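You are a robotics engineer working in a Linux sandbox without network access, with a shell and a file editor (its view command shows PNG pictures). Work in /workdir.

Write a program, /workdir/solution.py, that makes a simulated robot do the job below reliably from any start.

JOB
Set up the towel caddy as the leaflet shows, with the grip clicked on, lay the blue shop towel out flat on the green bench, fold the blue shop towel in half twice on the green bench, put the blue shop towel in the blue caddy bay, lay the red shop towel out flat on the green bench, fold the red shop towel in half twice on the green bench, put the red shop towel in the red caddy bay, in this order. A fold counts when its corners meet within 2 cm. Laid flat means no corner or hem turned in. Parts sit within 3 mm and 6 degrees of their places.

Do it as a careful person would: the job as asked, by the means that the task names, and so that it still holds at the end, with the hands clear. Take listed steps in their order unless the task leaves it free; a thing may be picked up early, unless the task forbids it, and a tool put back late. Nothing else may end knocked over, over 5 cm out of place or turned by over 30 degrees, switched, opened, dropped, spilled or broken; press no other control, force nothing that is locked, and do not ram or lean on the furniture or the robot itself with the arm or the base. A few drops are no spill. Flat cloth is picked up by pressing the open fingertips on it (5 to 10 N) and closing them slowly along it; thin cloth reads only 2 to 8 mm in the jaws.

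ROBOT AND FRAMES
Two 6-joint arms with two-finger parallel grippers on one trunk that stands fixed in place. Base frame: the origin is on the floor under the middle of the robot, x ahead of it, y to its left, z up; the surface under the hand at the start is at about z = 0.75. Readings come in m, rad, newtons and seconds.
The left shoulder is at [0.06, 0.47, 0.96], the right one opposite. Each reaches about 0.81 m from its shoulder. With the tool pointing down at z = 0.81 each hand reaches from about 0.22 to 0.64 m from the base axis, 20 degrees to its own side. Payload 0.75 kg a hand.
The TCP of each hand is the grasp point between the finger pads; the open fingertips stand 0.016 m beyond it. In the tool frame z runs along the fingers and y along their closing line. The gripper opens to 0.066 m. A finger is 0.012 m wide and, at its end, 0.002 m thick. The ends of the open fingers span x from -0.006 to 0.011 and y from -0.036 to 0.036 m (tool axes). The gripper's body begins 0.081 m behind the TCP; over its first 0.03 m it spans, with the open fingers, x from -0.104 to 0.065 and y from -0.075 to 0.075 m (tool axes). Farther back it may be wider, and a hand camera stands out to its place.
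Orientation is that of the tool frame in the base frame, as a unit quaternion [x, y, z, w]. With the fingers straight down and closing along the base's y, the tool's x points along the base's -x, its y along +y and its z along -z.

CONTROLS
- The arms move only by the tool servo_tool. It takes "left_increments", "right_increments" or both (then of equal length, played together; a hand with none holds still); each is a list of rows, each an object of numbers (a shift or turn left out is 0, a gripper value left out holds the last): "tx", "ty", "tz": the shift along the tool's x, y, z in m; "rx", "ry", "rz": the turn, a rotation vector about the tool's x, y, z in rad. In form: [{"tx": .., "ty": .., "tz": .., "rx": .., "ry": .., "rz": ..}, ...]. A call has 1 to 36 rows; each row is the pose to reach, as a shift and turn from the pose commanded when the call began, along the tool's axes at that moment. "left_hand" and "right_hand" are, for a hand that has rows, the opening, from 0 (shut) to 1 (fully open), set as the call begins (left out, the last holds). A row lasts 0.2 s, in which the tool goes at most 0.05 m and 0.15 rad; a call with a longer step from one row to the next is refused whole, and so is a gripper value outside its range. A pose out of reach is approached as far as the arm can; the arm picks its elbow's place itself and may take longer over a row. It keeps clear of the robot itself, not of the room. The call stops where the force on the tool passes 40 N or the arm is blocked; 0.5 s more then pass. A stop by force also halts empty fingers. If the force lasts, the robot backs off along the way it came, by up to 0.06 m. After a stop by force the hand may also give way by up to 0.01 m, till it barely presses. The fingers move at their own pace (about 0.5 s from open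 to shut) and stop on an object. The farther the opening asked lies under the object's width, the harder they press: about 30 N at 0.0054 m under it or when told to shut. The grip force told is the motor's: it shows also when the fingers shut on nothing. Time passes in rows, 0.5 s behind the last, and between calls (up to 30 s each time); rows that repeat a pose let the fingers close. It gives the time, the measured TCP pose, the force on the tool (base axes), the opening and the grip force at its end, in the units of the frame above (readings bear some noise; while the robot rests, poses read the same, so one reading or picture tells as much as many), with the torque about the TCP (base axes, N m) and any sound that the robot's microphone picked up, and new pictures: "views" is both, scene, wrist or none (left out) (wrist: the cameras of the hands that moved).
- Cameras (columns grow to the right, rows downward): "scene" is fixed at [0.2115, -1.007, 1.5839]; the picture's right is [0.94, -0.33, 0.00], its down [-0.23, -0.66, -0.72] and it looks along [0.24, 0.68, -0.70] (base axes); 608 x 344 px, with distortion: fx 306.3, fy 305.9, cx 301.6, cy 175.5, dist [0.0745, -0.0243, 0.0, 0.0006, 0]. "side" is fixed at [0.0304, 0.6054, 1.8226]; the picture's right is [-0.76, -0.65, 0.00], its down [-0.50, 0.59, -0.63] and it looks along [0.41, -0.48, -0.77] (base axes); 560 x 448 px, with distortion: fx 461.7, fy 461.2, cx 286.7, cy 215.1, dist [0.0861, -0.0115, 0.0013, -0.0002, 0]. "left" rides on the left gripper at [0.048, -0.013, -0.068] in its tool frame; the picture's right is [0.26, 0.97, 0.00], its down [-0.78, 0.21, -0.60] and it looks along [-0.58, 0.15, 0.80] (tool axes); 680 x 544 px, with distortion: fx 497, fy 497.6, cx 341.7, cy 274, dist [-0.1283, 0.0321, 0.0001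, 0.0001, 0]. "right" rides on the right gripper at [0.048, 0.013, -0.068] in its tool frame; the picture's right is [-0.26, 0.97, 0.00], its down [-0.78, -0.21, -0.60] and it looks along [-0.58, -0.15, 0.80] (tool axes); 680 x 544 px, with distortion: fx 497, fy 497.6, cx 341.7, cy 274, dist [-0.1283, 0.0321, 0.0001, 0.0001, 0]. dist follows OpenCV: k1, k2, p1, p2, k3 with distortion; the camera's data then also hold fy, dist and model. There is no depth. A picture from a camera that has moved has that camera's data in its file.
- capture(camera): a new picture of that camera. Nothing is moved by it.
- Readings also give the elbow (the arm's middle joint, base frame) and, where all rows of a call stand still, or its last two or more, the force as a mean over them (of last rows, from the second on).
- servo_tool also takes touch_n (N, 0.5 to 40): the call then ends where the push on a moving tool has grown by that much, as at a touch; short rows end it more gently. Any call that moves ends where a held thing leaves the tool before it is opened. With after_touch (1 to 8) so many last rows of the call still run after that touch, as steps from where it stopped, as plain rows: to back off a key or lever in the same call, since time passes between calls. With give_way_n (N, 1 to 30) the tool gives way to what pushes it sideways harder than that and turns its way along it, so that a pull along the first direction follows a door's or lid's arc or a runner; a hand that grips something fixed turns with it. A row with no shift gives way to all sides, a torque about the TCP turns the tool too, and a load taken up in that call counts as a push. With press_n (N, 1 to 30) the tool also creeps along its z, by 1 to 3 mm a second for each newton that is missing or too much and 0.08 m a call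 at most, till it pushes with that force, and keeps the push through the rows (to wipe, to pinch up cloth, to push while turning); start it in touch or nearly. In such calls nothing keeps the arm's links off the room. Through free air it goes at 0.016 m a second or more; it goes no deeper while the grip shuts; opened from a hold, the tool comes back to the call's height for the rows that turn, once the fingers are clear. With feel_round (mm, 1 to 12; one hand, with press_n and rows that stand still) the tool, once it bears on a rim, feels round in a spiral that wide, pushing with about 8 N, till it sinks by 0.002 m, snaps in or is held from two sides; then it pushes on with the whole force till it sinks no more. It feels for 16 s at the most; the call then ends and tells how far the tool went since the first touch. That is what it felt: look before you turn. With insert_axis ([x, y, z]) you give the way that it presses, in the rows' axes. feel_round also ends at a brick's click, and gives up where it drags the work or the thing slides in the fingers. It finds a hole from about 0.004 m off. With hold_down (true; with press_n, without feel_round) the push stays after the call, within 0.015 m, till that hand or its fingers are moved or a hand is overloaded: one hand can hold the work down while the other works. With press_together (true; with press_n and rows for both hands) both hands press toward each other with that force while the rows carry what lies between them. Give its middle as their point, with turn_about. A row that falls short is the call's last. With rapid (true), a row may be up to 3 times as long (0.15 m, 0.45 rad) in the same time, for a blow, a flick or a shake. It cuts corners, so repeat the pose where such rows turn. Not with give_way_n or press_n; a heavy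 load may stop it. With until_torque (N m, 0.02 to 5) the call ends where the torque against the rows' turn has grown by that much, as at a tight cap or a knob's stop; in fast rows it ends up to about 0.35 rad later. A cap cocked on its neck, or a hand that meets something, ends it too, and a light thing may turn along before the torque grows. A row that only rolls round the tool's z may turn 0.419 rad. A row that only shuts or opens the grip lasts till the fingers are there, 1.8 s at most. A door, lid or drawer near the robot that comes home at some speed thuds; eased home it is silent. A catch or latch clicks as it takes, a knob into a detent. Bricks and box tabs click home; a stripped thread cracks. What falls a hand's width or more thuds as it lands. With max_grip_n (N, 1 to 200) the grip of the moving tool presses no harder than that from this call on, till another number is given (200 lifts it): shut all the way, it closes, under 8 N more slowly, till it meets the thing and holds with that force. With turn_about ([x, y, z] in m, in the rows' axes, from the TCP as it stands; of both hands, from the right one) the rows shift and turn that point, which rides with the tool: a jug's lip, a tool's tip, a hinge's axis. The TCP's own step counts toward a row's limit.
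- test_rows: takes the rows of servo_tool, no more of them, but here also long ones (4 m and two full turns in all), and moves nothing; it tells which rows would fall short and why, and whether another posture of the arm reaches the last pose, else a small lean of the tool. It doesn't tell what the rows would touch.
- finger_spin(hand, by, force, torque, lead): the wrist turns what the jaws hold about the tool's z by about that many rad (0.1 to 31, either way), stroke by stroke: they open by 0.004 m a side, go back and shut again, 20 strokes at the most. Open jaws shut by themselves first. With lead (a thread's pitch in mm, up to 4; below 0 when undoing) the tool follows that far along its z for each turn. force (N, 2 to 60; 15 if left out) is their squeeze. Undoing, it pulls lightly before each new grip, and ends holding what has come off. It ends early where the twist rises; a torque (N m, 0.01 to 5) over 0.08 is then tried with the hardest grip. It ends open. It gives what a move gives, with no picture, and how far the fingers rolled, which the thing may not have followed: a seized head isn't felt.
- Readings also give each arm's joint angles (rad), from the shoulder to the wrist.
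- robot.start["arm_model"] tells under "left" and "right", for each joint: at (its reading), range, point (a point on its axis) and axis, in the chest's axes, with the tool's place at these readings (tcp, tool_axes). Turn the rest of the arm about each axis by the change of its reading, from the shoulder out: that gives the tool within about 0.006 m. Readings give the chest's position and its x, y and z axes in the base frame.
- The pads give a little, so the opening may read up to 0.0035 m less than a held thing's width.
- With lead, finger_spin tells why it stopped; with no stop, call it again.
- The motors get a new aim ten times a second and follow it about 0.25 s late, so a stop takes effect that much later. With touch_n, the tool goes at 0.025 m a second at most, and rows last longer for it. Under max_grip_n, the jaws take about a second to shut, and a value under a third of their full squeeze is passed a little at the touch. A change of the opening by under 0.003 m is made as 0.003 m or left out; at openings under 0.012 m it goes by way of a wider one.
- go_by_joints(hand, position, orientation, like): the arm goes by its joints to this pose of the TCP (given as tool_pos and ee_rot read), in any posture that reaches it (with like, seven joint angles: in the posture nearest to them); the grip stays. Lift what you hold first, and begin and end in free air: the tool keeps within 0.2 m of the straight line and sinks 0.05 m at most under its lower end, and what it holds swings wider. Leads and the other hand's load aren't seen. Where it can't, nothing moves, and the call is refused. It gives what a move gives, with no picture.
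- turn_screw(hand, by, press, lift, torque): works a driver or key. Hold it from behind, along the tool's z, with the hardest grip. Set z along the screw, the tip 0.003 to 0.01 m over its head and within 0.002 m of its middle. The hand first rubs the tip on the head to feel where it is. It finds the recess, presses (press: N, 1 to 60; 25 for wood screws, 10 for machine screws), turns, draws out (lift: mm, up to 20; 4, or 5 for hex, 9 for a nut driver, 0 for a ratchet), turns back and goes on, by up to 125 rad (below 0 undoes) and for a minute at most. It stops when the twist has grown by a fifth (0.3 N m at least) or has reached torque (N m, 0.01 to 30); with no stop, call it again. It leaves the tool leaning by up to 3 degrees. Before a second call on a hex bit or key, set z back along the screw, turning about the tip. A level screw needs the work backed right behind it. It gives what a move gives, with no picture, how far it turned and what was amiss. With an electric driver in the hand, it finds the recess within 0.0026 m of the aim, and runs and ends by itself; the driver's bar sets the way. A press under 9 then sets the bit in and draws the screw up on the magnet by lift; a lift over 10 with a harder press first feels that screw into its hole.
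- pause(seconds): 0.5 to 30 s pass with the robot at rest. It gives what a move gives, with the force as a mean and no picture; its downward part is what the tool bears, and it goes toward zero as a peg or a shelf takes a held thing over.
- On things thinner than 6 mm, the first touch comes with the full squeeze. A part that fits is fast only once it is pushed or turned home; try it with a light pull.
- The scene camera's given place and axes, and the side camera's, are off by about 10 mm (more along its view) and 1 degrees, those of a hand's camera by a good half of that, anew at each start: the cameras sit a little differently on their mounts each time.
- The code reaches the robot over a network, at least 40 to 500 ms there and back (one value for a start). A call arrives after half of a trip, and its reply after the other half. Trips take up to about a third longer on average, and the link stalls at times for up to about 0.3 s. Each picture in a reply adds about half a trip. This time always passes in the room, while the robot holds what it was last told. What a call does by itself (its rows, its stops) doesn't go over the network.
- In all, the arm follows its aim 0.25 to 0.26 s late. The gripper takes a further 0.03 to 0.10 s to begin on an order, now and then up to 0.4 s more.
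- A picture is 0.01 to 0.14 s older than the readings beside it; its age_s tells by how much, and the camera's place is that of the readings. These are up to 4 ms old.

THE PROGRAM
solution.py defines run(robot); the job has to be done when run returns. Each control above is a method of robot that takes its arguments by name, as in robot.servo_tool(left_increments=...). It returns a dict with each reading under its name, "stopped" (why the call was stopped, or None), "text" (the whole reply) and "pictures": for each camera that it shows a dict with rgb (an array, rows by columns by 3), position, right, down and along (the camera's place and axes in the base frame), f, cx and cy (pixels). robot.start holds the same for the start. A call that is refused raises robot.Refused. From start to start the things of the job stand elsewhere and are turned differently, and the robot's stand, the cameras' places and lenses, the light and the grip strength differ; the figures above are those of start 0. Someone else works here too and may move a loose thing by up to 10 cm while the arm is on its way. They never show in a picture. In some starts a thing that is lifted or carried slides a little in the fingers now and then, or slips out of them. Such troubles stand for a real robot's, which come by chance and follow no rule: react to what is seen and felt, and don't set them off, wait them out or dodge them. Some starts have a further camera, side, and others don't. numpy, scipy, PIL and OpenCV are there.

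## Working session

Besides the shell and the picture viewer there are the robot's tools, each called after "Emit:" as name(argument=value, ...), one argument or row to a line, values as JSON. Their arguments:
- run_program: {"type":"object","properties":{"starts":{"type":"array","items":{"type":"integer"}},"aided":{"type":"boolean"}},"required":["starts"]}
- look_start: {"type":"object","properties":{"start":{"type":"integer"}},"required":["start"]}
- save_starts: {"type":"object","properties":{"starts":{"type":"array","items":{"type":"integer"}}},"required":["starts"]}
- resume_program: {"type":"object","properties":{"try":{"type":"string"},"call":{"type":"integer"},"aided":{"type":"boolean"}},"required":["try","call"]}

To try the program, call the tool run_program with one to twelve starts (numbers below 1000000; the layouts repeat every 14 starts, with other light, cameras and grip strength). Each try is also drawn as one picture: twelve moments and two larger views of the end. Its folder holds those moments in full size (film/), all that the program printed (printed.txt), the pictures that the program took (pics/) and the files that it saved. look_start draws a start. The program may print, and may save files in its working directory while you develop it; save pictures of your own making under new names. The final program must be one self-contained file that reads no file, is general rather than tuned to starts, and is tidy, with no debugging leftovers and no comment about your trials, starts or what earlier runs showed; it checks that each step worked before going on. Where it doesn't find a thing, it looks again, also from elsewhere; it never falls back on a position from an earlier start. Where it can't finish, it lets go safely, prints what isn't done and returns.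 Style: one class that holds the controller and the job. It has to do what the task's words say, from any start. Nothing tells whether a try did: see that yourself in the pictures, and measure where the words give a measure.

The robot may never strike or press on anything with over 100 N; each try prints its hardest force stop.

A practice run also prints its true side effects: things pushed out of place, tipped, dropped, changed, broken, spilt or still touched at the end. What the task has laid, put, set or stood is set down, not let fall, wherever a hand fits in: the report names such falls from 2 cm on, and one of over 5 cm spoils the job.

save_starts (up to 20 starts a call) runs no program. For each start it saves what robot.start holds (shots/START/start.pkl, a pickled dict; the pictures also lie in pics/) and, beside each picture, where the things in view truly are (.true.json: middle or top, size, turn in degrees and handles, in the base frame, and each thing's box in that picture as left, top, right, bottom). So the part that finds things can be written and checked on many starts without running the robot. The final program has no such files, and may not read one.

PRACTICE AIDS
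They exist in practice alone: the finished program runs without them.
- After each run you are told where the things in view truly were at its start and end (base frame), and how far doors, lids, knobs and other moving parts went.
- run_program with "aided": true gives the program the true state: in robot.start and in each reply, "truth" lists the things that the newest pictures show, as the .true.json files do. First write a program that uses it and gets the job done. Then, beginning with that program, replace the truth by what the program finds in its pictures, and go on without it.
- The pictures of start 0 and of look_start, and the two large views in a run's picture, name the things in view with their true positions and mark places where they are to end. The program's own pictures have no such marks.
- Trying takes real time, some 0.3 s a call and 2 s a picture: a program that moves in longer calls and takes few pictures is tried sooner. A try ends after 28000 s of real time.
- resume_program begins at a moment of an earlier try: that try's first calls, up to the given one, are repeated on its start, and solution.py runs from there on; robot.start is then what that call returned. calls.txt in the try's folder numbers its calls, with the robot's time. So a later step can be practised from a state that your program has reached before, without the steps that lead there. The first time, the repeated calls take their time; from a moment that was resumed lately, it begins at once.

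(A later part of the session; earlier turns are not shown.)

```bash
cd /workdir; cat src/p6_towel_vision*; sed -n 1,270p src/p7_towel.py
```

```text
    # ---------------------------------------------------------------- seeing a towel

    def views_of(self, place, distance=0.42):
        """Views of a place on the bench from three sides; away from the middle, all by the nearer hand."""
        views = []
        for hand, slant in TOWEL_VIEWS:
            hand = hand if abs(place[1] - WORK[1]) < 0.13 else HANDS[int(place[1] < 0)]
            self.park(HANDS[hand == "left"])
            pose = self.vantage(hand, at(place, 0), distance, slant)
            if pose is not None and self.try_jump(hand, pose):
                if self.width(hand) < 0.06:
                    self.hold([hand], grip={hand: 1.0})
                views.append(self.look(hand))
        return views

    @staticmethod
    def votes_for(colour, view, points):
        """1 where the view shows cloth at the points, -1 where it shows the ground, else 0."""
        pixels = pixels_of(view, points)
        seen, cloth, green, wood = (sample(view.masks[kind], pixels) for kind in ("seen", colour, "green", "wood"))
        return cv2.GaussianBlur(seen * (cloth - np.maximum(green, wood) * (1 - cloth)), (0, 0), 0.8)

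    def outline_towel(self, colour, views, place, height=0.001):
        """The towel's footprint and its outline, anticlockwise in steps of a millimetre. None if there is none.

        A raised edge lies elsewhere in each view, a flat one doesn't; blur is that spread, in mm.
        """
        points = grid(np.subtract(place[:2], 0.3), np.add(place[:2], 0.3), 0.001, height)
        votes = np.array([self.votes_for(colour, view, points) for view in views])
        outer = (votes.max(0) > 0.3) & (points[..., 0] < 0.82) & (points[..., 1] < 0.53)
        inner = outer & (votes.min(0) > -0.3)
        most = cv2.morphologyEx((outer & (votes.mean(0) > 0.05)).astype(np.uint8), cv2.MORPH_OPEN, np.ones((3, 3)))
        contour = largest_contour(most)
        if cv2.contourArea(contour) < 8000:
            return None
        hidden = ndimage.binary_dilation(~np.any([sample(view.masks["seen"], pixels_of(view, points)) > 0.5
                                                  for view in views], 0), iterations=2)
        hidden &= cv2.fillConvexPoly(np.zeros_like(most), cv2.convexHull(contour), 1) > 0
        contour, inner, outer = largest_contour(most | hidden), inner | hidden, outer | hidden
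        most = cv2.drawContours(np.zeros_like(most), [contour], 0, 1, -1) > 0
        ring = ndimage.gaussian_filter1d(contour[:, 0, ::-1].astype(float), 1.2, axis=0, mode="wrap")
        lengths = np.r_[0, np.cumsum(np.linalg.norm(np.diff(ring, axis=0, append=ring[:1]), axis=1))]
        ring = np.transpose([np.interp(np.arange(lengths[-1] - 0.5), lengths[:-1], x, period=lengths[-1])
                             for x in ring.T])
        outward = unit(np.roll(ring, -4, 0) - np.roll(ring, 4, 0))[:, ::-1] * [1, -1]
        blur = sum(ndimage.map_coordinates((outer & ~inner).astype(np.float32), (ring + k * outward).T, order=1)
                   for k in range(-7, 8))
        outline = at(points[0, 0], 0) + 0.001 * np.c_[ring + 0.5 * outward, np.zeros(len(ring))]
        return SimpleNamespace(colour=colour, points=points, inner=inner & most, outer=outer, outline=outline,
                               ground=votes.min(0) < -0.5, blur=blur, area=most.sum() * 1e-6, centre=at(points[most].mean(0), 0))

    def find_towel(self, colour, guess=None):
        """Looks for the towel, first where it is expected."""
        for place in ([] if guess is None else [guess]) + TOWEL_PLACES:
            for _ in range(3):
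                views = self.views_of(place)
                towel = self.outline_towel(colour, views, place) if views else None
                if not towel:
                    break
                if np.linalg.norm(towel.centre[:2] - place[:2]) < 0.06 + max(0.0, 0.05 - towel.area):
                    return self.seen(towel, views)
                place = towel.centre
        raise JobError(f"the {colour} towel is not to be seen")

    def unmoved(self, towel, view, point):
        """Whether the view shows the towel round this point as it was mapped."""
        near = np.linalg.norm(towel.points[..., :2] - point[:2], axis=2) < 0.045
        votes = self.votes_for(towel.colour, view, towel.points)
        cloth = votes[near & ndimage.binary_erosion(towel.inner, iterations=4)]
        ground = votes[near & ~ndimage.binary_dilation(towel.outer, iterations=4)]
        self.log("unmoved", len(cloth), (cloth < -0.5).mean(), len(ground), (ground > 0.5).mean() if len(ground) else 0)
        return (cloth < -0.5).sum() <= 0.12 * len(cloth) and (ground > 0.5).sum() <= 0.35 * len(ground) + 150

    @staticmethod
    def corners_of(towel, indices=None):
        """The outline's corners, or these points of it: their legs, and how unlike a flat corner of cloth they are."""
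        def shifted(steps):
            return np.roll(towel.outline, -steps, 0)

        def covered(k, side, leg):
            """How far the outline leaves this leg outward, as it does where the leg runs under another layer."""
            run = towel.outline[(k + side * np.arange(15, 76)) % len(towel.blur)]
            return ((run - run[0]) @ np.cross(leg, side * UP)).max()

        ahead, behind = unit(shifted(22) - shifted(5)), unit(shifted(-22) - shifted(-5))
        sine = np.cross(ahead, behind)[:, 2]
        angle = np.arctan2(sine, (ahead * behind).sum(1)) % (2 * np.pi)
        tips = shifted(5) + ahead * (np.cross(shifted(-5) - shifted(5), behind)[:, 2] / np.maximum(sine, 0.3))[:, None]
        blunt = np.linalg.norm(tips - towel.outline, axis=1)
        tip_blur, leg_blur = (ndimage.uniform_filter1d(towel.blur, size, mode="wrap") for size in (13, 45))
        doubt = np.abs(angle - np.pi / 2) / 0.45 + np.maximum(blunt - 0.002, 0) / 0.003 + tip_blur / 4 + leg_blur / 4
        if indices is None:
            indices = sorted(np.flatnonzero(doubt == ndimage.minimum_filter1d(doubt, 61, mode="wrap")), key=doubt.item)
        return [SimpleNamespace(index=k, point=towel.outline[k], legs={1: ahead[k], -1: behind[k]}, doubt=doubt[k],
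                                inward=unit(ahead[k] + behind[k]),
                                covered={1: covered(k, 1, ahead[k]), -1: covered(k, -1, behind[k])}) for k in indices]

    @staticmethod
    def side_of(towel, start, end):
        """The outline from one of its points to another: its span, its length and blur, and how it bulges."""
        indices = (start + np.arange((end - start) % len(towel.blur) + 1)) % len(towel.blur)
        chord = towel.outline[end] - towel.outline[start]
        outward = np.cross(unit(chord), UP)
        return SimpleNamespace(span=np.linalg.norm(chord), length=0.001 * len(indices), blur=towel.blur[indices].mean(),
                               outward=outward, bulge=(towel.outline[indices] - towel.outline[start]) @ outward)

    def quad_of(self, towel):
        """The towel as a four-sided figure: its corners anticlockwise, and each side's span, blur and bend."""
        angle = np.radians(cv2.minAreaRect(towel.outline[:, :2].astype(np.float32))[2])
        tips = [int(np.argmax(towel.outline @ heading(angle + (k + 0.5) * np.pi / 2))) for k in range(4)]
        sides = [self.side_of(towel, *ends) for ends in zip(tips, np.roll(tips, -1))]
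        spans, blurs, bends = np.transpose([(side.span, side.blur, np.percentile(np.abs(side.bulge), 90)) for side in sides])
        return SimpleNamespace(corners=towel.outline[tips], sides=spans, blurs=blurs, bends=bends)

    @staticmethod
    def span_of(towel, point, way):
        """How far the towel reaches this way from a point on it."""
        ahead, beside = ((towel.outline - point) @ axis for axis in (way, np.cross(UP, way)))
        return np.median(ahead[(ahead > 0) & (np.abs(beside) < 0.012)])

    def folds_of(self, towel):
        """How often the towel is neatly folded in half, as far as its outline tells. None if it lies otherwise."""
        quad = self.quad_of(towel)
        if quad.sides.min() > SIDE - 0.03 and towel.area > 0.895 * SIDE ** 2 and quad.bends.max() < 0.0125:
            return 0
        for folds, width in ((1, SIDE), (2, SIDE / 2)):
            if np.abs(np.sort(quad.sides) - [SIDE / 2 - 0.01, SIDE / 2 - 0.005, width, width]).max() < 0.022:
                return folds
        return None

    # -------------------------------------------------------------- handling a towel

    def can_work(self, hand, pose):
        """Whether the hand can be at this pose near the bench, clear of the room and of the robot's body."""
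        return self.clear_of_room(pose) and body_of(pose)[:, 0].min() > 0.165 and self.posture(hand, pose) is not None

    def holds_cloth(self, hand):
        return 0.0009 < self.width(hand) < 0.02

    def half_span(self, hands):
        """Half the distance between the fingertips of these hands."""
        tips = [fingertips_of(self.pose(hand)) for hand in hands]
        return np.linalg.norm(tips[0] - tips[-1]) / 2

    def approach(self, towel, poses, opening):
        """Brings the hands over their poses, by way of a look. Tells whether the towel is still as it was."""
        middle = np.mean([pose[0] for pose in poses.values()], 0)
        for hand in HANDS:
            if hand not in poses:
                self.park(hand)
        for hand, pose in poses.items():
            self.jump(hand, (pose[0] + 0.08 * UP + 0.02 * unit(pose[0] - middle), pose[1]))
        self.move({hand: raised(pose, 0.07) for hand, pose in poses.items()}, grip=dict.fromkeys(poses, opening))
        return all(self.unmoved(towel, self.look(hand), fingertips_of(pose)) for hand, pose in poses.items())

    def touch_down(self, poses, force):
        """Lowers the fingertips onto the cloth at the poses and presses them on it."""
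        self.move({hand: raised(pose, 0.025) for hand, pose in poses.items()})
        push = np.outer([0, 0, 0, 0.4, 0.8, 1], -force * UP)
        self.follow({hand: [raised(pose, z) for z in (0.016, 0.007, 0.002, 0, 0, 0)] for hand, pose in poses.items()},
                    forces=dict.fromkeys(poses, push))

    def let_go(self, hands, opening=0.45):
        """Opens the hands by stages and lifts them off the cloth."""
        self.follow({hand: [self.arms[hand].goal] * 3 for hand in hands}, grip=dict.fromkeys(hands, opening))
        self.follow({hand: [raised(self.arms[hand].goal, z) for z in (0.005, 0.01)] for hand in hands})
        self.move({hand: [self.arms[hand].goal[0] + z * UP for z in (0.005, 0.08)] for hand in hands}, speed=0.1,
                  grip=dict.fromkeys(hands, 1.0))

    def slide_towel(self, towel, point, goal, angle):
        """Slides the towel under two fingertips so that it turns by the angle and its point comes to the goal.

        Returns it as it then lies.
        """
        depth = ndimage.distance_transform_edt(towel.inner)
        deep = towel.points[depth > 0.6 * depth.max()]
        middle = at(deep[np.argmin(np.linalg.norm(deep - towel.centre, axis=1))], 0)
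        axis = bearing(np.linalg.eigh(np.cov(towel.points[towel.inner][:, :2].T))[1][:, 1])
        end, options = goal + turn(angle * UP) @ (middle - point), []

        def least_leaning(hand, yaw, share):
            poses = (fingertips_over(middle + share * (end - middle), hand_down(yaw + share * angle, pitch), 0.002)
                     for pitch in (0, 0.12, -0.12, 0.24, -0.24, 0.36, -0.36))
            return next((pose for pose in poses if self.can_work(hand, pose) and self.can_work(hand, raised(pose, 0.1))), None)

        for hand, yaw in itertools.product(HANDS, axis + np.arange(8) * np.pi / 4):
            path = list(itertools.takewhile(bool, (least_leaning(hand, yaw, k / 12) for k in range(13))))
            rolls = np.array([self.posture(hand, pose)[5] for pose in path])
            path = path[:min([len(path), *(np.flatnonzero(np.abs(np.diff(rolls)) > 1) + 1)])]
            if len(path) > 1:
                awkward = 0.9 * np.cos(yaw - axis) ** 2 + 0.1 * np.abs(rolls).max() + 10 * max(1 + pose[1][2, 2] for pose in path)
                options.append((len(path) - awkward, hand, path))
        if not options:
            return towel
        _, hand, path = max(options, key=lambda option: option[0])
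        if self.approach(towel, {hand: path[0]}, 1.0):
            self.move({hand: raised(path[0], 0.03)})
            for level in (0.018, 0.012, 0.006, 0.0):
                self.follow({hand: [raised(path[0], level)] * 2}, forces={hand: -2 * UP})
                height = self.pose(hand)[0][2] - path[0][0][2]
                if height > level + 0.001:
                    break
            self.log("slide", hand, len(path), np.degrees(angle), level, height)
            self.move({hand: [raised(pose, max(level, height - 0.001)) for pose in path]}, speed=0.1, rest=1,
                      forces={hand: -3 * UP})
            self.move({hand: self.pose(hand)[0] + 0.09 * UP})
            self.laid = turn(angle * (len(path) - 1) / 12 * UP) @ self.laid
        return self.find_towel(towel.colour, fingertips_of(self.pose(hand)))

    @staticmethod
    def grip_pose(grip, inside=0.0, height=0.0, tilt=0.0):
        """The tool's pose with its fingertips this far inward of the grip's point; tilt points them inward."""
        rotation = turn(tilt * np.cross(grip.inward, UP)) @ hand_down(bearing(grip.along), grip.pitch)
        return fingertips_over(grip.point + inside * grip.inward, rotation, grip.point[2] - BENCH_Z + height)

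    def plan_grips(self, spots, least=0.0, sweep=0.0):
        """Grips at spots, given for each hand as a point, the way the hand faces and the way into the cloth.

        Each hand leans as little as it may. None if the hands cannot be there together.
        """
        choices = [[grip for pitch in np.arange(least, 0.76, 0.05)
                    for grip in [SimpleNamespace(point=point, along=along, inward=inward, pitch=pitch)]
                    if all(self.can_work(hand, self.grip_pose(grip, *off)) for off in itertools.product({0, -sweep}, (0, 0.09)))]
                   for hand, (point, along, inward) in spots.items()]
        ways = np.array([heading(angle) for angle in np.arange(0, np.pi, 0.2)]).T
        for grips in sorted(itertools.product(*choices), key=lambda grips: sum(grip.pitch ** 2 for grip in grips)):
            spans = [body_of(self.grip_pose(grip)) @ ways for grip in grips]
            if len(grips) == 1 or (spans[0].min(0) - spans[1].max(0)).max() > 0.005:
                return dict(zip(spots, grips))
        return None

    def plan_tow(self, routes):
        """The poses of shut fingertips that press on the cloth along routes of points, as far as they can go."""
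        def spot(hand, point, swivel):
            shoulder = self.arms[hand].points[1]
            along = heading(bearing(point - shoulder) - np.sign(shoulder[1]) * swivel)
            return point + 0.005 * along, along, np.cross(UP, along)

        best = []
        for swivels in itertools.product((0.4, 0.0, 0.8), repeat=len(routes)):
            plans = (self.plan_grips({hand: spot(hand, *stop) for hand, *stop in zip(routes, stops, swivels)}, 0.25)
                     for stops in zip(*routes.values()) if min(stop[0] for stop in stops) > 0.26)
            best = max(best, list(itertools.takewhile(bool, plans)), key=len)
            if len(best) == min(map(len, routes.values())):
                break
        return {hand: [self.grip_pose(plan[hand]) for plan in best] for hand in routes} if len(best) > 1 else None

    def tow(self, towel, paths):
        """Draws the cloth along the bench under the fingertips; that leaves no crease. Returns the towel as it then lies."""
        poses, place = {hand: path[0] for hand, path in paths.items()}, towel.centre
        if self.approach(towel, poses, 0.0):
            self.touch_down(poses, 5)
            self.move({hand: path[1:] for hand, path in paths.items()}, speed=0.1, rest=1, forces=dict.fromkeys(paths, -5 * UP))
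            self.log("towed", [(gap(path[-1], self.pose(hand))[:3] * 1000, fingertips_of(path[-1]) * 1000) for hand, path in paths.items()])
            self.move({hand: self.pose(hand)[0] + 0.09 * UP for hand in paths})
            ends = np.mean([path[-1][0] for path in paths.values()], 0)
            place = ends + 0.08 * unit(towel.centre - ends)
        self.hold(list(paths), grip=dict.fromkeys(paths, 1.0))
        return self.find_towel(towel.colour, place)

    def pinch(self, towel, grips, bite, plies=1):
        """Pinches up so many plies at each grip. Tells whether every hand holds them and no more."""
        poses, hands = {hand: self.grip_pose(grip) for hand, grip in grips.items()}, list(grips)
        if not self.approach(towel, poses, bite / JAW):
            return False
        self.touch_down(poses, 7)
        if self.hold(hands, 2, grip=dict.fromkeys(hands, 0.0), max_grip_n=30):
            self.hold(hands, 2, grip=dict.fromkeys(hands, 0.0))
        thickest = 0.003 + 0.002 * plies
        jammed = [hand for hand in hands if self.width(hand) > thickest]
        if jammed and bite > 0.035:
            self.log("jammed", [self.width(hand) for hand in grips])
            self.hold(jammed, 2, grip=dict.fromkeys(jammed, 0.4))
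            self.hold(jammed, 2, grip=dict.fromkeys(jammed, 0.0))
        self.log("pinched", [(gap(poses[hand], self.pose(hand))[:3] * 1000, self.width(hand), grips[hand].pitch) for hand in grips])
        return all(self.holds_cloth(hand) and (self.width(hand) < thickest or plies > 1) for hand in hands)

    def sweep(self, grips, widths, tilt, force):
        """Takes the pressed fingers through these widths: the inner one stands still at the grip's point,
        and the outer one sweeps over the cloth."""
        def poses(width):
            return {hand: self.grip_pose(grip, -width / 2, -width / 2 * np.sin(tilt), tilt)
                    for hand, grip in grips.items()}

        self.touch_down(poses(widths[0]), force)
        for width in widths[1:]:
            self.follow({hand: [pose] for hand, pose in poses(width).items()}, forces=dict.fromkeys(grips, -force * UP),
                        grip=dict.fromkeys(grips, width / JAW * (width > 0.011)), max_grip_n=30)
        self.hold(list(grips), 2)
        self.log("swept", [(gap(poses(widths[-1])[hand], self.pose(hand))[:3] * 1000, self.width(hand)) for hand in grips])

    def carry(self, routes, speed):
        """Moves held cloth; after a stop it goes on to the routes' ends. Tells whether every hand still holds it."""
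        if self.move(routes, speed):
            self.move({hand: route[-1] for hand, route in routes.items()}, speed)
        return all(map(self.holds_cloth, routes))

    def choose_hem(self, towel, boldness=0.0, favoured=0):
        """The two corners that most likely end one hem, the left hand's first, and whether that hem is to be
        the far one (1) or the near one (-1), of which one may be favoured. None if there are no such corners."""
        options = []
        for first, second in itertools.permutations(self.corners_of(towel)[:7], 2):
            side = self.side_of(towel, first.index, second.index)
            if 0.11 < side.span < SIDE + 0.015 and side.length < 1.1 * SIDE and max(first.doubt, second.doubt) < 3.3:
                way = 1 if side.outward[0] > -0.3 else -1
                doubt = (first.doubt + second.doubt + side.blur / 5 + 15 * side.bulge.max() - 33 * side.bulge.min()
                         - (0.3 * way + 2 * favoured) * side.outward[0] - 1.5 * side.span + boldness * self.chance.normal())
                options.append((doubt, (first, second)[::-way], way))
        options.sort(key=lambda option: option[0])
        self.log("pairs", [(o[0], o[1][0].point[:2], o[1][1].point[:2]) for o in options[:3]])
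        return options[0][1:] if options else None

    @staticmethod
    def spot_on_hem(corner, other, side):
        """Where fingers close across the hem just inside a corner: the point, the way along the hem and the way
        into the cloth. side tells which of the corner's legs leads to the other corner.

        A corner that is folded under the rest shows that hem as its other leg.
        """
        chord = bearing(other.point - corner.point)
        if corner.covered[side] > 0.015:
            along = corner.legs[-side]
            inward = -side * np.cross(UP, along)
            return corner.point + TUNE.edge * along + 0.009 * inward, along, inward
        along = heading(chord + np.clip(wrap(bearing(corner.legs[side]) - chord), -0.6, 0.6))
        point = corner.point + TUNE.inset * along
        along = heading(bearing(along) + np.clip(wrap(chord - bearing(along)), -0.35, 0.35))
        inward = side * np.cross(UP, along)
        return point + 0.012 * inward, along, inward

    def grips_on_hem(self, corners, way):
        """Grips at both ends of a hem, or None."""
        return self.plan_grips({hand: self.spot_on_hem(corner, other, side) for hand, corner, other, side
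                                in zip(HANDS, corners, corners[::-1], (-way, way))}, 0.2)

    def stretch(self, towel, corners, way):
        """Tows the corners apart till their hem lies straight between the arms.

        Returns the towel as it then lies and the hem's ends; those are None if the corners did not come along.
        """
        ends = [at((0.39 + 0.1 * way, WORK[1] + side * 0.127), 0) for side in (1, -1)]
        paths = self.plan_tow({hand: np.linspace(corner.point + 0.009 * corner.inward, end, 6)
                               for hand, corner, end in zip(HANDS, corners, ends)})
        if not paths:
            return self.slide_towel(towel, towel.centre, WORK, 0.0), None
        towel = self.tow(towel, paths)
        tips = [int(np.argmax(towel.outline @ (0.6 * way, side, 0) - 0.5 * np.linalg.norm(towel.outline - end, axis=1)))
                for side, end in zip((1, -1), ends)]
        misses = np.linalg.norm(towel.outline[tips] - ends, axis=1)
        self.log("stretched", len(paths["left"]), misses * 1000, towel.outline[tips] * 1000)
        return towel, self.corners_of(towel, tips) if misses.max() < 0.05 else None

    def tease(self, towel, corners):
        """Draws out the first of these corners that a hand can reach. Returns the towel as it then lies."""
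        for corner in corners:
            route = corner.point + np.outer([0.009, -0.02, -0.05], corner.inward)
            ahead = np.linalg.norm(towel.points - corner.point + 0.04 * corner.inward, axis=2) < 0.025
            if towel.ground[ahead].mean() > 0.85 and route[0][0] > 0.26:
                for hand in HANDS[::1 if corner.point[1] > WORK[1] else -1]:
                    paths = self.plan_tow({hand: route})
                    if paths:
                        return self.tow(towel, paths)
        return towel

    def lay_out(self, grips, way):
        """Lifts the held hem till the towel hangs, draws it taut and lays it down away from the robot (way 1)
        or toward it (-1)."""
        def route(stops, half):
            pitch = 0.2 + 7 * max(0.0, 0.1 - half) * (len(grips) - 1)
            return {hand: [fingertips_over((x, WORK[1] + side * half),
                                           turn([0, -far * (way < 0), 0]) @ hand_down(-side * np.pi / 2, pitch + 0.5 * far),
                                           height)
                           for run, height in stops for x in [WORK[0] + way * run]
                           for far in [np.clip(x - 0.35, 0, 1) * (0.3 + 7 * height)]]
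                    for hand in grips for side in [1 if hand == "left" else -1]}

        widest = (SIDE / 2 - TUNE.inset - 0.001) * (len(grips) - 1)
        half = min(self.half_span(grips), widest)
        start = {hand: self.pose(hand) for hand in grips}
        if not self.carry({hand: [raised(pose, 0.07)] for hand, pose in start.items()}, 0.1):
            self.log("lost early", [self.width(hand) for hand in grips])
            self.move({hand: raised(pose, 0.006) for hand, pose in start.items()}, 0.1)
            return
        self.carry(route(LIFT[:1], half), 0.2)
        while half < widest and half - self.half_span(grips) < 0.004:
            half = min(half + 0.006, widest)
            self.follow({hand: stops * 2 for hand, stops in route(LIFT[:1], half).items()})
            self.log("taut", half * 1000, self.half_span(grips) * 1000)
        half = min(half, self.half_span(grips) + 0.003)
        self.carry(route(LIFT[1:], half), 0.2)
        self.log("hanging", half * 1000, [self.width(hand) for hand in grips])
        self.hold(list(grips), 3)
        self.carry(route(LAY, half), 0.15)
        self.laid = way * heading(0.0)

    def grip_in_caddy(self, towel):
        """A grip in the middle of a towel that lies in or on the caddy, away from the walls. None if it lies clear."""
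        u, v, _ = np.moveaxis(np.abs((towel.points - self.caddy[0]) @ self.caddy[1]), 2, 0)
        beyond = np.maximum(u - CADDY_U, v - CADDY_V)
```

```bash
cd /workdir; sed -n 271,560p src/p7_towel.py; cat full.py; cat exp4.py
```

```text
        if (towel.inner & (beyond < -0.01)).sum() < 2500:
            return None
        free = (beyond < -0.035) & (u > 0.08) | (beyond > 0.03)
        k = np.unravel_index(np.argmax(ndimage.distance_transform_edt(towel.inner) * free), free.shape)
        along, inward, _ = self.caddy[1].T
        return self.plan_grips({"right": (at(towel.points[k], (FLOOR + 0.002) * (beyond[k] < 0)), along, inward)})

    def offer_hem(self, towel, boldness):
        """Moves the towel till both hands can take one of its hems.

        Returns it as it then lies, the grips (None if it came to none) and the way in which to lay it.
        """
        def turn_for(left, right):
            return wrap(-np.pi / 2 - bearing(right.point - left.point))

        way = 0
        if np.linalg.norm(towel.centre - WORK) > 0.15:
            corners, way = self.choose_hem(towel) or (None, 0)
            towel = self.tease(towel, self.corners_of(towel)[:1])
            towel = self.slide_towel(towel, towel.centre, WORK - [0.015, 0, 0], way and np.clip(turn_for(*corners), -1.15, 1.15))
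        for _ in range(3):
            corners, way = self.choose_hem(towel, boldness, way) or (None, 0)
            if not corners:
                break
            grips = self.grips_on_hem(corners, way)
            if grips:
                return towel, grips, way
            if towel.area > 0.04:
                towel, corners = self.stretch(towel, corners, way)
                return towel, corners and self.grips_on_hem(corners, way), way
            middle = (corners[0].point + corners[1].point) / 2
            towel = self.slide_towel(towel, middle, WORK + [0.045 * way - 0.03, 0, 0], turn_for(*corners))
        return self.tease(towel, self.chance.permutation(self.corners_of(towel)[:3])), None, 0

    def spread(self, towel, boldness):
        """Takes the towel by a hem and lays it out, or does what makes that possible. Returns it as it then lies.

        boldness is how far chance may overrule the choice of the hem.
        """
        grips, way, plies = self.grip_in_caddy(towel), 1, 8
        if not grips:
            (towel, grips, way), plies = self.offer_hem(towel, boldness), 1
        if not grips:
            return towel
        place = towel.centre
        if self.pinch(towel, grips, 0.032, plies):
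            self.lay_out(grips, way)
            place = WORK
        self.let_go(list(grips))
        return self.find_towel(towel.colour, place)

    def square_of(self, towel, width):
        """The towel's corners, from the far right one anticlockwise with a side of this width as the far one,
        and the turn that would square it to the robot."""
        quad = self.quad_of(towel)
        sides = np.roll(quad.corners, -1, 0) - quad.corners
        angles = [wrap(np.pi / 2 - bearing(sides[k] - sides[k - 2])) for k in range(4)]
        far = min(range(4), key=lambda k: abs(angles[k]) + 9 * (abs(quad.sides[k] - width) > 0.06))
        return np.roll(quad.corners, -far, 0), angles[far]

    def smooth(self, towel, far):
        """Strokes the two near or far corners of the spread towel outward. Returns it as it then lies."""
        far_right, far_left, near_left, near_right = self.square_of(towel, SIDE)[0]
        pair, spots = (far_left, far_right) if far else (near_left, near_right), {}
        for hand, corner, other in zip(HANDS, pair, pair[::-1]):
            along = unit(other - corner)
            across = unit(towel.centre - corner - (towel.centre - corner) @ along * along)
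            inward, along = np.cos(0.6) * across + np.sin(0.6) * along, np.cos(0.6) * along - np.sin(0.6) * across
            spots[hand] = (corner + 0.003 * along + 0.048 * inward, along, inward)
        grips = self.plan_grips(spots, 0.35 if far else 0.1, JAW / 2)
        self.log("smooth", grips and [grip.pitch for grip in grips.values()])
        if grips and self.approach(towel, {hand: self.grip_pose(grip) for hand, grip in grips.items()}, 0.0):
            self.sweep(grips, np.linspace(0.004, 0.064, 6), -0.015, 3)
            self.move({hand: self.pose(hand)[0] + 0.08 * UP for hand in HANDS}, speed=0.15)
        return self.find_towel(towel.colour, towel.centre)

    def skew_of(self, towel):
        """How far the spread towel's far hem lies to the left of its near one."""
        squared = towel.points[towel.inner] @ turn(self.square_of(towel, SIDE)[1] * UP).T
        return 12 * np.cov(squared[:, :2].T)[0, 1] / SIDE

    def shear(self, towel, change):
        """Draws the ends of a diagonal apart till the skew has changed by so much. Returns the towel as it then lies."""
        far_right, far_left, near_left, near_right = self.square_of(towel, SIDE)[0]
        ends = (far_left, near_right) if change > 0 else (near_left, far_right)
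        ways = dict(zip(HANDS, np.outer([1, -1], unit(ends[0] - ends[1]))))
        paths = self.plan_tow({hand: end - np.outer([0.034, 0.022], ways[hand]) for hand, end in zip(HANDS, ends)})
        if not paths:
            return self.slide_towel(towel, towel.centre, WORK, 0.0)
        poses = {hand: path[0] for hand, path in paths.items()}
        if self.approach(towel, poses, 0.0):
            self.touch_down(poses, 5)
            start = self.half_span(HANDS)
            for pull in np.arange(0.003, 0.018, 0.0015):
                self.follow({hand: [nudge(pose, np.r_[pull * ways[hand], 0, 0, 0])] for hand, pose in poses.items()},
                            forces=dict.fromkeys(HANDS, -5 * UP))
                if self.half_span(HANDS) - start > abs(change) / 8 ** 0.5 + TUNE.slack:
                    break
            self.log("sheared", change * 1000, pull * 1000, (self.half_span(HANDS) - start) * 1000)
            self.move({hand: self.pose(hand)[0] + 0.08 * UP for hand in HANDS}, speed=0.15)
        return self.find_towel(towel.colour, towel.centre)

    def neaten(self, towel):
        """Smooths the spread towel's corners and pulls it square. Returns it as it then lies.

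        Cloth springs back part of the way, so the squaring is overdone a little.
        """
        wished = -TUNE.over * np.sign(self.skew_of(towel))
        self.log("skew", self.skew_of(towel) * 1000)
        for far in (False, True):
            towel = self.smooth(towel, far)
        for _ in range(2):
            change = wished - self.skew_of(towel)
            self.log("skew", self.skew_of(towel) * 1000)
            if self.folds_of(towel) == 0 and abs(change) > 0.003:
                towel = self.shear(towel, change)
        self.log("skew", self.skew_of(towel) * 1000)
        return towel

    def fold(self, towel, folds):
        """Folds the towel in half, or first slides it to where that can be done. Returns it as it then lies.

        Both hands pinch up its middle, so that the halves hang side by side, and draw them down onto the bench.
        """
        (far_right, far_left, near_left, near_right), angle = self.square_of(towel, SIDE / (folds + 1))
        way, spots = TUNE.way if folds else -np.sign(self.laid[0]), []
        if folds and self.laid @ heading(-angle) < 0:
            return self.slide_towel(towel, towel.centre, WORK, wrap(angle + np.pi))
        for side, far, near in ((-1, far_left, near_left), (1, far_right, near_right)):
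            ahead = unit(far - near)
            inward = side * np.cross(UP, ahead)
            spot = (far + near) / 2 + 0.03 * inward
            before, behind, beside = (self.span_of(towel, spot, axis) for axis in (ahead, -ahead, -inward))
            creased = -way * (2 * TUNE.shift if folds else np.clip(SIDE - before - behind, 0, 0.008))
            spots.append(spot + (before - behind + creased) / 2 * ahead + (TUNE.insets[folds] - beside) * inward)
            self.log("spans", before * 1000, behind * 1000, beside * 1000, spots[-1] * 1000)
        left, right = spots
        along = unit(right - left)
        ahead = np.cross(UP, along)
        grips = self.plan_grips({"left": (left, along, ahead), "right": (right, -along, ahead)}, 0.35)
        if not grips or abs(angle) > 0.4:
            return self.slide_towel(towel, towel.centre, WORK, angle)
        middle, length, place = (left + right) / 2, SIDE / 2 - 0.014 * (folds + 1), towel.centre
        square, start = turn((-np.pi / 2 - bearing(along)) * UP), 0.395 - way * 0.115
        stops = []
        for (run, height), most in zip(DRAPES[folds], LEANS * (TUNE.lean if folds else 1)):
            for lean in np.r_[most:0:-0.1, 0]:
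                poses = {hand: fingertips_over((start + way * length * run, WORK[1], 0) + square @ (grip.point - middle),
                                               turn([0, way * lean, 0]) @ square @ self.grip_pose(grip)[1], length * height)
                         for hand, grip in grips.items()}
                if all(self.can_work(hand, pose) for hand, pose in poses.items()):
                    break
            stops.append(poses)
        if self.pinch(towel, grips, TUNE.bites[folds], folds + 1):
            self.truth("pinched")
            self.carry({hand: [self.grip_pose(grip, 0, 0.06), self.grip_pose(grip, 0, DRAPES[folds][0][1] * length)]
                        for hand, grip in grips.items()}, 0.12)
            self.hold(HANDS, 2)
            self.truth("plumb")
            self.carry({hand: [stops[0][hand]] for hand in HANDS}, 0.12)
            self.hold(HANDS, 2)
            self.truth("hanging")
            self.carry({hand: [stop[hand] for stop in stops[1:]] for hand in HANDS}, 0.12)
            self.log("widths", [self.width(hand) for hand in HANDS])
            self.laid = way * heading(0.0 if folds else -np.pi / 2 * TUNE.flip)
            place = (start + way * (length * DRAPES[folds][-1][0] - SIDE / 4), WORK[1])
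        self.let_go(HANDS, 0.25)
        return self.find_towel(towel.colour, place)

    def stow(self, towel):
        """Scoops up the folded towel by its spine and draws it over the caddy's side into its bay, or first
        slides it to where that can be done. Returns it as it then lies, or None once it is in the bay."""
        self.park("left")
        self.survey(BAY_VIEWS[towel.colour][:1])
        corners, angle = self.square_of(towel, SIDE / 2)
        inward = min((heading(k * np.pi / 2 - angle) for k in range(4)), key=lambda way: way @ self.laid)
        stage = compose(self.caddy, placed(LABELS[towel.colour], STAGE))[0]
        angle = wrap(bearing(self.caddy[1][:, 1]) - bearing(inward))
        point = towel.centre + (TUNE.scoop - self.span_of(towel, towel.centre, -inward)) * inward
        grips = self.plan_grips({"right": (at(point, 0.003), np.cross(inward, UP), inward)}, 0.0, JAW / 2)
        self.log("stage", angle, (towel.centre - stage) * 1000, bool(grips))
        if not grips or abs(angle) > 0.2 or np.linalg.norm(towel.centre - stage) > 0.025:
            return self.slide_towel(towel, towel.centre, stage, angle)
        grip, wide = grips["right"], min(TUNE.scoop + 0.01, 0.064)
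        if self.approach(towel, {"right": self.grip_pose(grip, -wide / 2)}, wide / JAW):
            self.sweep(grips, np.linspace(wide, 0.01, 6), TUNE.tilt, TUNE.force)
            self.truth("scooped")
            if self.holds_cloth("right"):
                route = [compose(self.caddy, fingertips_at((LABELS[towel.colour], v, z), hand_down(0.0))) for v, z in STOW]
                self.carry({"right": route[:3]}, 0.07)
                self.truth("on rim")
                self.carry({"right": route[3:]}, 0.07)
                self.truth("in bay")
                self.log("width", self.width("right"))
        self.let_go(["right"], TUNE.release)
        return None if self.is_stowed(towel.colour) else self.find_towel(towel.colour, stage)

    def is_stowed(self, colour):
        """Whether the towel lies folded within its bay."""
        self.park("left")
        views = self.survey(BAY_VIEWS[colour])
        middle = compose(self.caddy, placed(LABELS[colour]))[0]
        towel = self.outline_towel(colour, views, middle, FLOOR + 0.006)
        if not towel:
            return False
        self.seen(towel, views)
        u, v, _ = np.abs((self.quad_of(towel).corners - middle) @ self.caddy[1]).max(0)
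        return self.folds_of(towel) == 2 and u < 0.099 and v < CADDY_V

    def put_away(self, colour):
        """Lays the towel out, folds it twice and stows it. What comes next is read from how it lies."""
        towel, folds, tries, neat = self.find_towel(colour), None, 0, False
        for _ in range(TUNE.steps):
            seen = self.folds_of(towel)
            if folds is not None and seen not in (folds, folds + 1) and not TUNE.redo and folds:
                break
            folds = seen if seen == 0 or (folds is not None and seen in (folds, folds + 1)) else None
            self.log("STATE", colour, folds)
            self.mark(f"{colour}_{self.robot.n}")
            try:
                if folds is None:
                    if tries > TUNE.passes:
                        break
                    tries, neat = tries + 1, False
                    towel = self.spread(towel, 0.3 * max(0, tries - 5))
                elif folds == 0 and not neat:
                    towel, neat = self.neaten(towel), True
                elif folds >= TUNE.until:
                    return
                elif folds < 2:
                    towel = self.fold(towel, folds)
                else:
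                    towel = self.stow(towel)
                    if not towel:
                        return
            except (JobError, self.robot.Refused) as trouble:
                self.log("TROUBLE", trouble)
                self.set_down()
                towel = self.find_towel(colour, towel.centre)
        raise JobError(f"the {colour} towel is not folded and stowed")

    def set_down(self):
        """Lowers whatever cloth the hands hold, lets it go and takes them out of the way."""
        holding = [hand for hand in HANDS if self.holds_cloth(hand)]
        for hand in holding:
            pose = self.pose(hand)
            u, v, _ = np.abs((fingertips_of(pose) - self.caddy[0]) @ self.caddy[1])
            lowest = BENCH_Z + 0.015 + RIM * (u < CADDY_U + 0.04 and v < CADDY_V + 0.04)
            self.try_move(hand, raised(pose, min(0.0, lowest - fingertips_of(pose)[2])))
        for hand in holding:
            self.hold([hand], 2, grip={hand: 0.5})
        for hand in HANDS:
            if self.pose(hand)[0][2] < BENCH_Z + 0.1:
                self.try_move(hand, raised(self.pose(hand), 0.07))
            self.park(hand)

    def try_move(self, hand, pose):
        """Moves as far toward the pose as the hand can reach."""
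        start = self.pose(hand)
        for share in (1.0, 0.7, 0.4):
            try:
                return self.move({hand: blend(start, pose, share)}, 0.1)
            except (JobError, self.robot.Refused):
                continue
        return None

    # ------------------------------------------------------------------------- job

    def retire(self, hand):
        """Sets down whatever the hand still holds and takes it out of the way."""
        self.move({hand: self.pose(hand)[0] + 0.05 * UP})
        self.park(hand)

    def run(self):
        steps = [("find the caddy", self.calibrate), ("set up the caddy", self.set_up_caddy),
                 ("put away the blue towel", lambda: self.put_away("blue")),
                 ("put away the red towel", lambda: self.put_away("red"))]
        while steps:
            try:
                steps[0][1]()
            except (JobError, self.robot.Refused) as trouble:
                print(f"Stopped: {trouble}. Not done: {', '.join(name for name, _ in steps)}.")
                break
            steps.pop(0)
        for hand in HANDS:
            self.park(hand)


def run(robot):
    TowelJob(robot).run()
from devrun import *
K=int(os.getcwd().split('start')[-1]) if 'start' in os.getcwd() else 0
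def full(robot,assemble=True,colours=('blue','red'),cls=Dev):
    s=cls(Counting(robot)); s.has_side='side' in robot.start['pictures']; s.robot.truth=robot.start.get('truth')
    s.log('TUNE',vars(TUNE)); s.calibrate(); s.save('cal')
    if assemble:
        try: s.set_up_caddy()
        except JobError as e: s.log('ASSEMBLY FAILED',e)
    for c in colours:
        try: s.put_away(c); s.log('DONE',c)
        except JobError as e:
            s.log('TOWEL FAILED',c,e)
            for h in HANDS: s.park(h)
            if c=='blue': break
    for h in HANDS: s.park(h)
from full import *
RUN=int(os.path.basename(os.getcwd())[:3]) if os.path.basename(os.getcwd())[:3].isdigit() else 0
def resumed(robot,f):
    s=Exp4.load(robot,'/workdir/runs/'+f+'.pkl'); s.has_side=any('side' in x for x in os.listdir('/workdir/runs/'+f.split('/')[0]+'/pics')); return s
class Exp4(Dev):
    order=None
    def C(s):
        s.robot.capture(camera='side' if s.has_side else 'scene'); return np.array(s.true(s.colour+' shop towel')['own_corners'])*1000-[0,0,750]
    def rep(s,tag,way=1):
        C=s.C()
        if s.order is None: s.order=np.argsort(-way*C[:,0])
        C=C[s.order]; f=lambda a:str(np.round(a).astype(int).tolist()).replace(' ',''); tip=np.mean([fingertips_of(s.pose(h)) for h in HANDS],0)*1000
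        s.log('REP',tag,'back',round(way*(tip[0]-C[0,0])),'along',f(way*(C[0,0]-C[1:,0])),'y',f(C[1:,1]-C[0,1]),'z',f(C[:,2]),'max',round(max(np.linalg.norm(a-b) for a in C for b in C)))
    def grips2(s,towel,folds=1,inset=.02,least=.35):
        (far_right, far_left, near_left, near_right), angle = s.square_of(towel, SIDE / (folds + 1)); spots=[]
        for side, far, near in ((-1, far_left, near_left), (1, far_right, near_right)):
            ahead = unit(far - near); inward = side * np.cross(UP, ahead); spot = (far + near) / 2 + 0.03 * inward
            before, behind, beside = (s.span_of(towel, spot, axis) for axis in (ahead, -ahead, -inward))
            spots.append(spot + (before - behind) / 2 * ahead + (inset - beside) * inward)
        left, right = spots; along = unit(right - left); ahead = np.cross(UP, along)
        s.g=s.plan_grips({"left": (left, along, ahead), "right": (right, -along, ahead)}, least)
        s.mid=(left+right)/2; s.sq=turn((-np.pi / 2 - bearing(along)) * UP); return s.g
    def P(s,x,z,most,way=1):
        for lean in np.r_[most:0:-0.05*np.sign(most or 1), 0]:
            poses = {hand: fingertips_over((x, WORK[1], 0) + s.sq @ (grip.point - s.mid), turn([0, way * lean, 0]) @ s.sq @ s.grip_pose(grip)[1], z) for hand, grip in s.g.items()}
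            if all(s.can_work(hand, pose) for hand, pose in poses.items()): break
        s.leans.append(round(lean,2)); return poses
    def lay(s,tag,stops,way=1,speed=.12,each=()):
        s.leans=[]; S=[s.P(*x,way) for x in stops]; s.log('LAY',tag,s.leans)
        s.carry({h:[raised(s.arms[h].goal,BENCH_Z+.145-fingertips_of(s.arms[h].goal)[2]),S[0][h]] for h in HANDS},.12); s.hold(HANDS,2); s.rep(tag+' hang',way)
        cuts=[1,*each,len(S)]
        for a,b in zip(cuts,cuts[1:]):
            s.carry(seq(*S[a:b]),speed); s.rep(f'{tag} {b-1}',way)
    def jerk(s,tag,stops,way=1):
        s.leans=[]; S=[s.P(*x,way) for x in stops]; t=s.robot.t
        o=s.follow(seq(*S),rapid=True); s.log('JERK',tag,o,s.leans,s.robot.t-t,[s.width(h) for h in HANDS]); s.rep(tag+' jerked',way)
```

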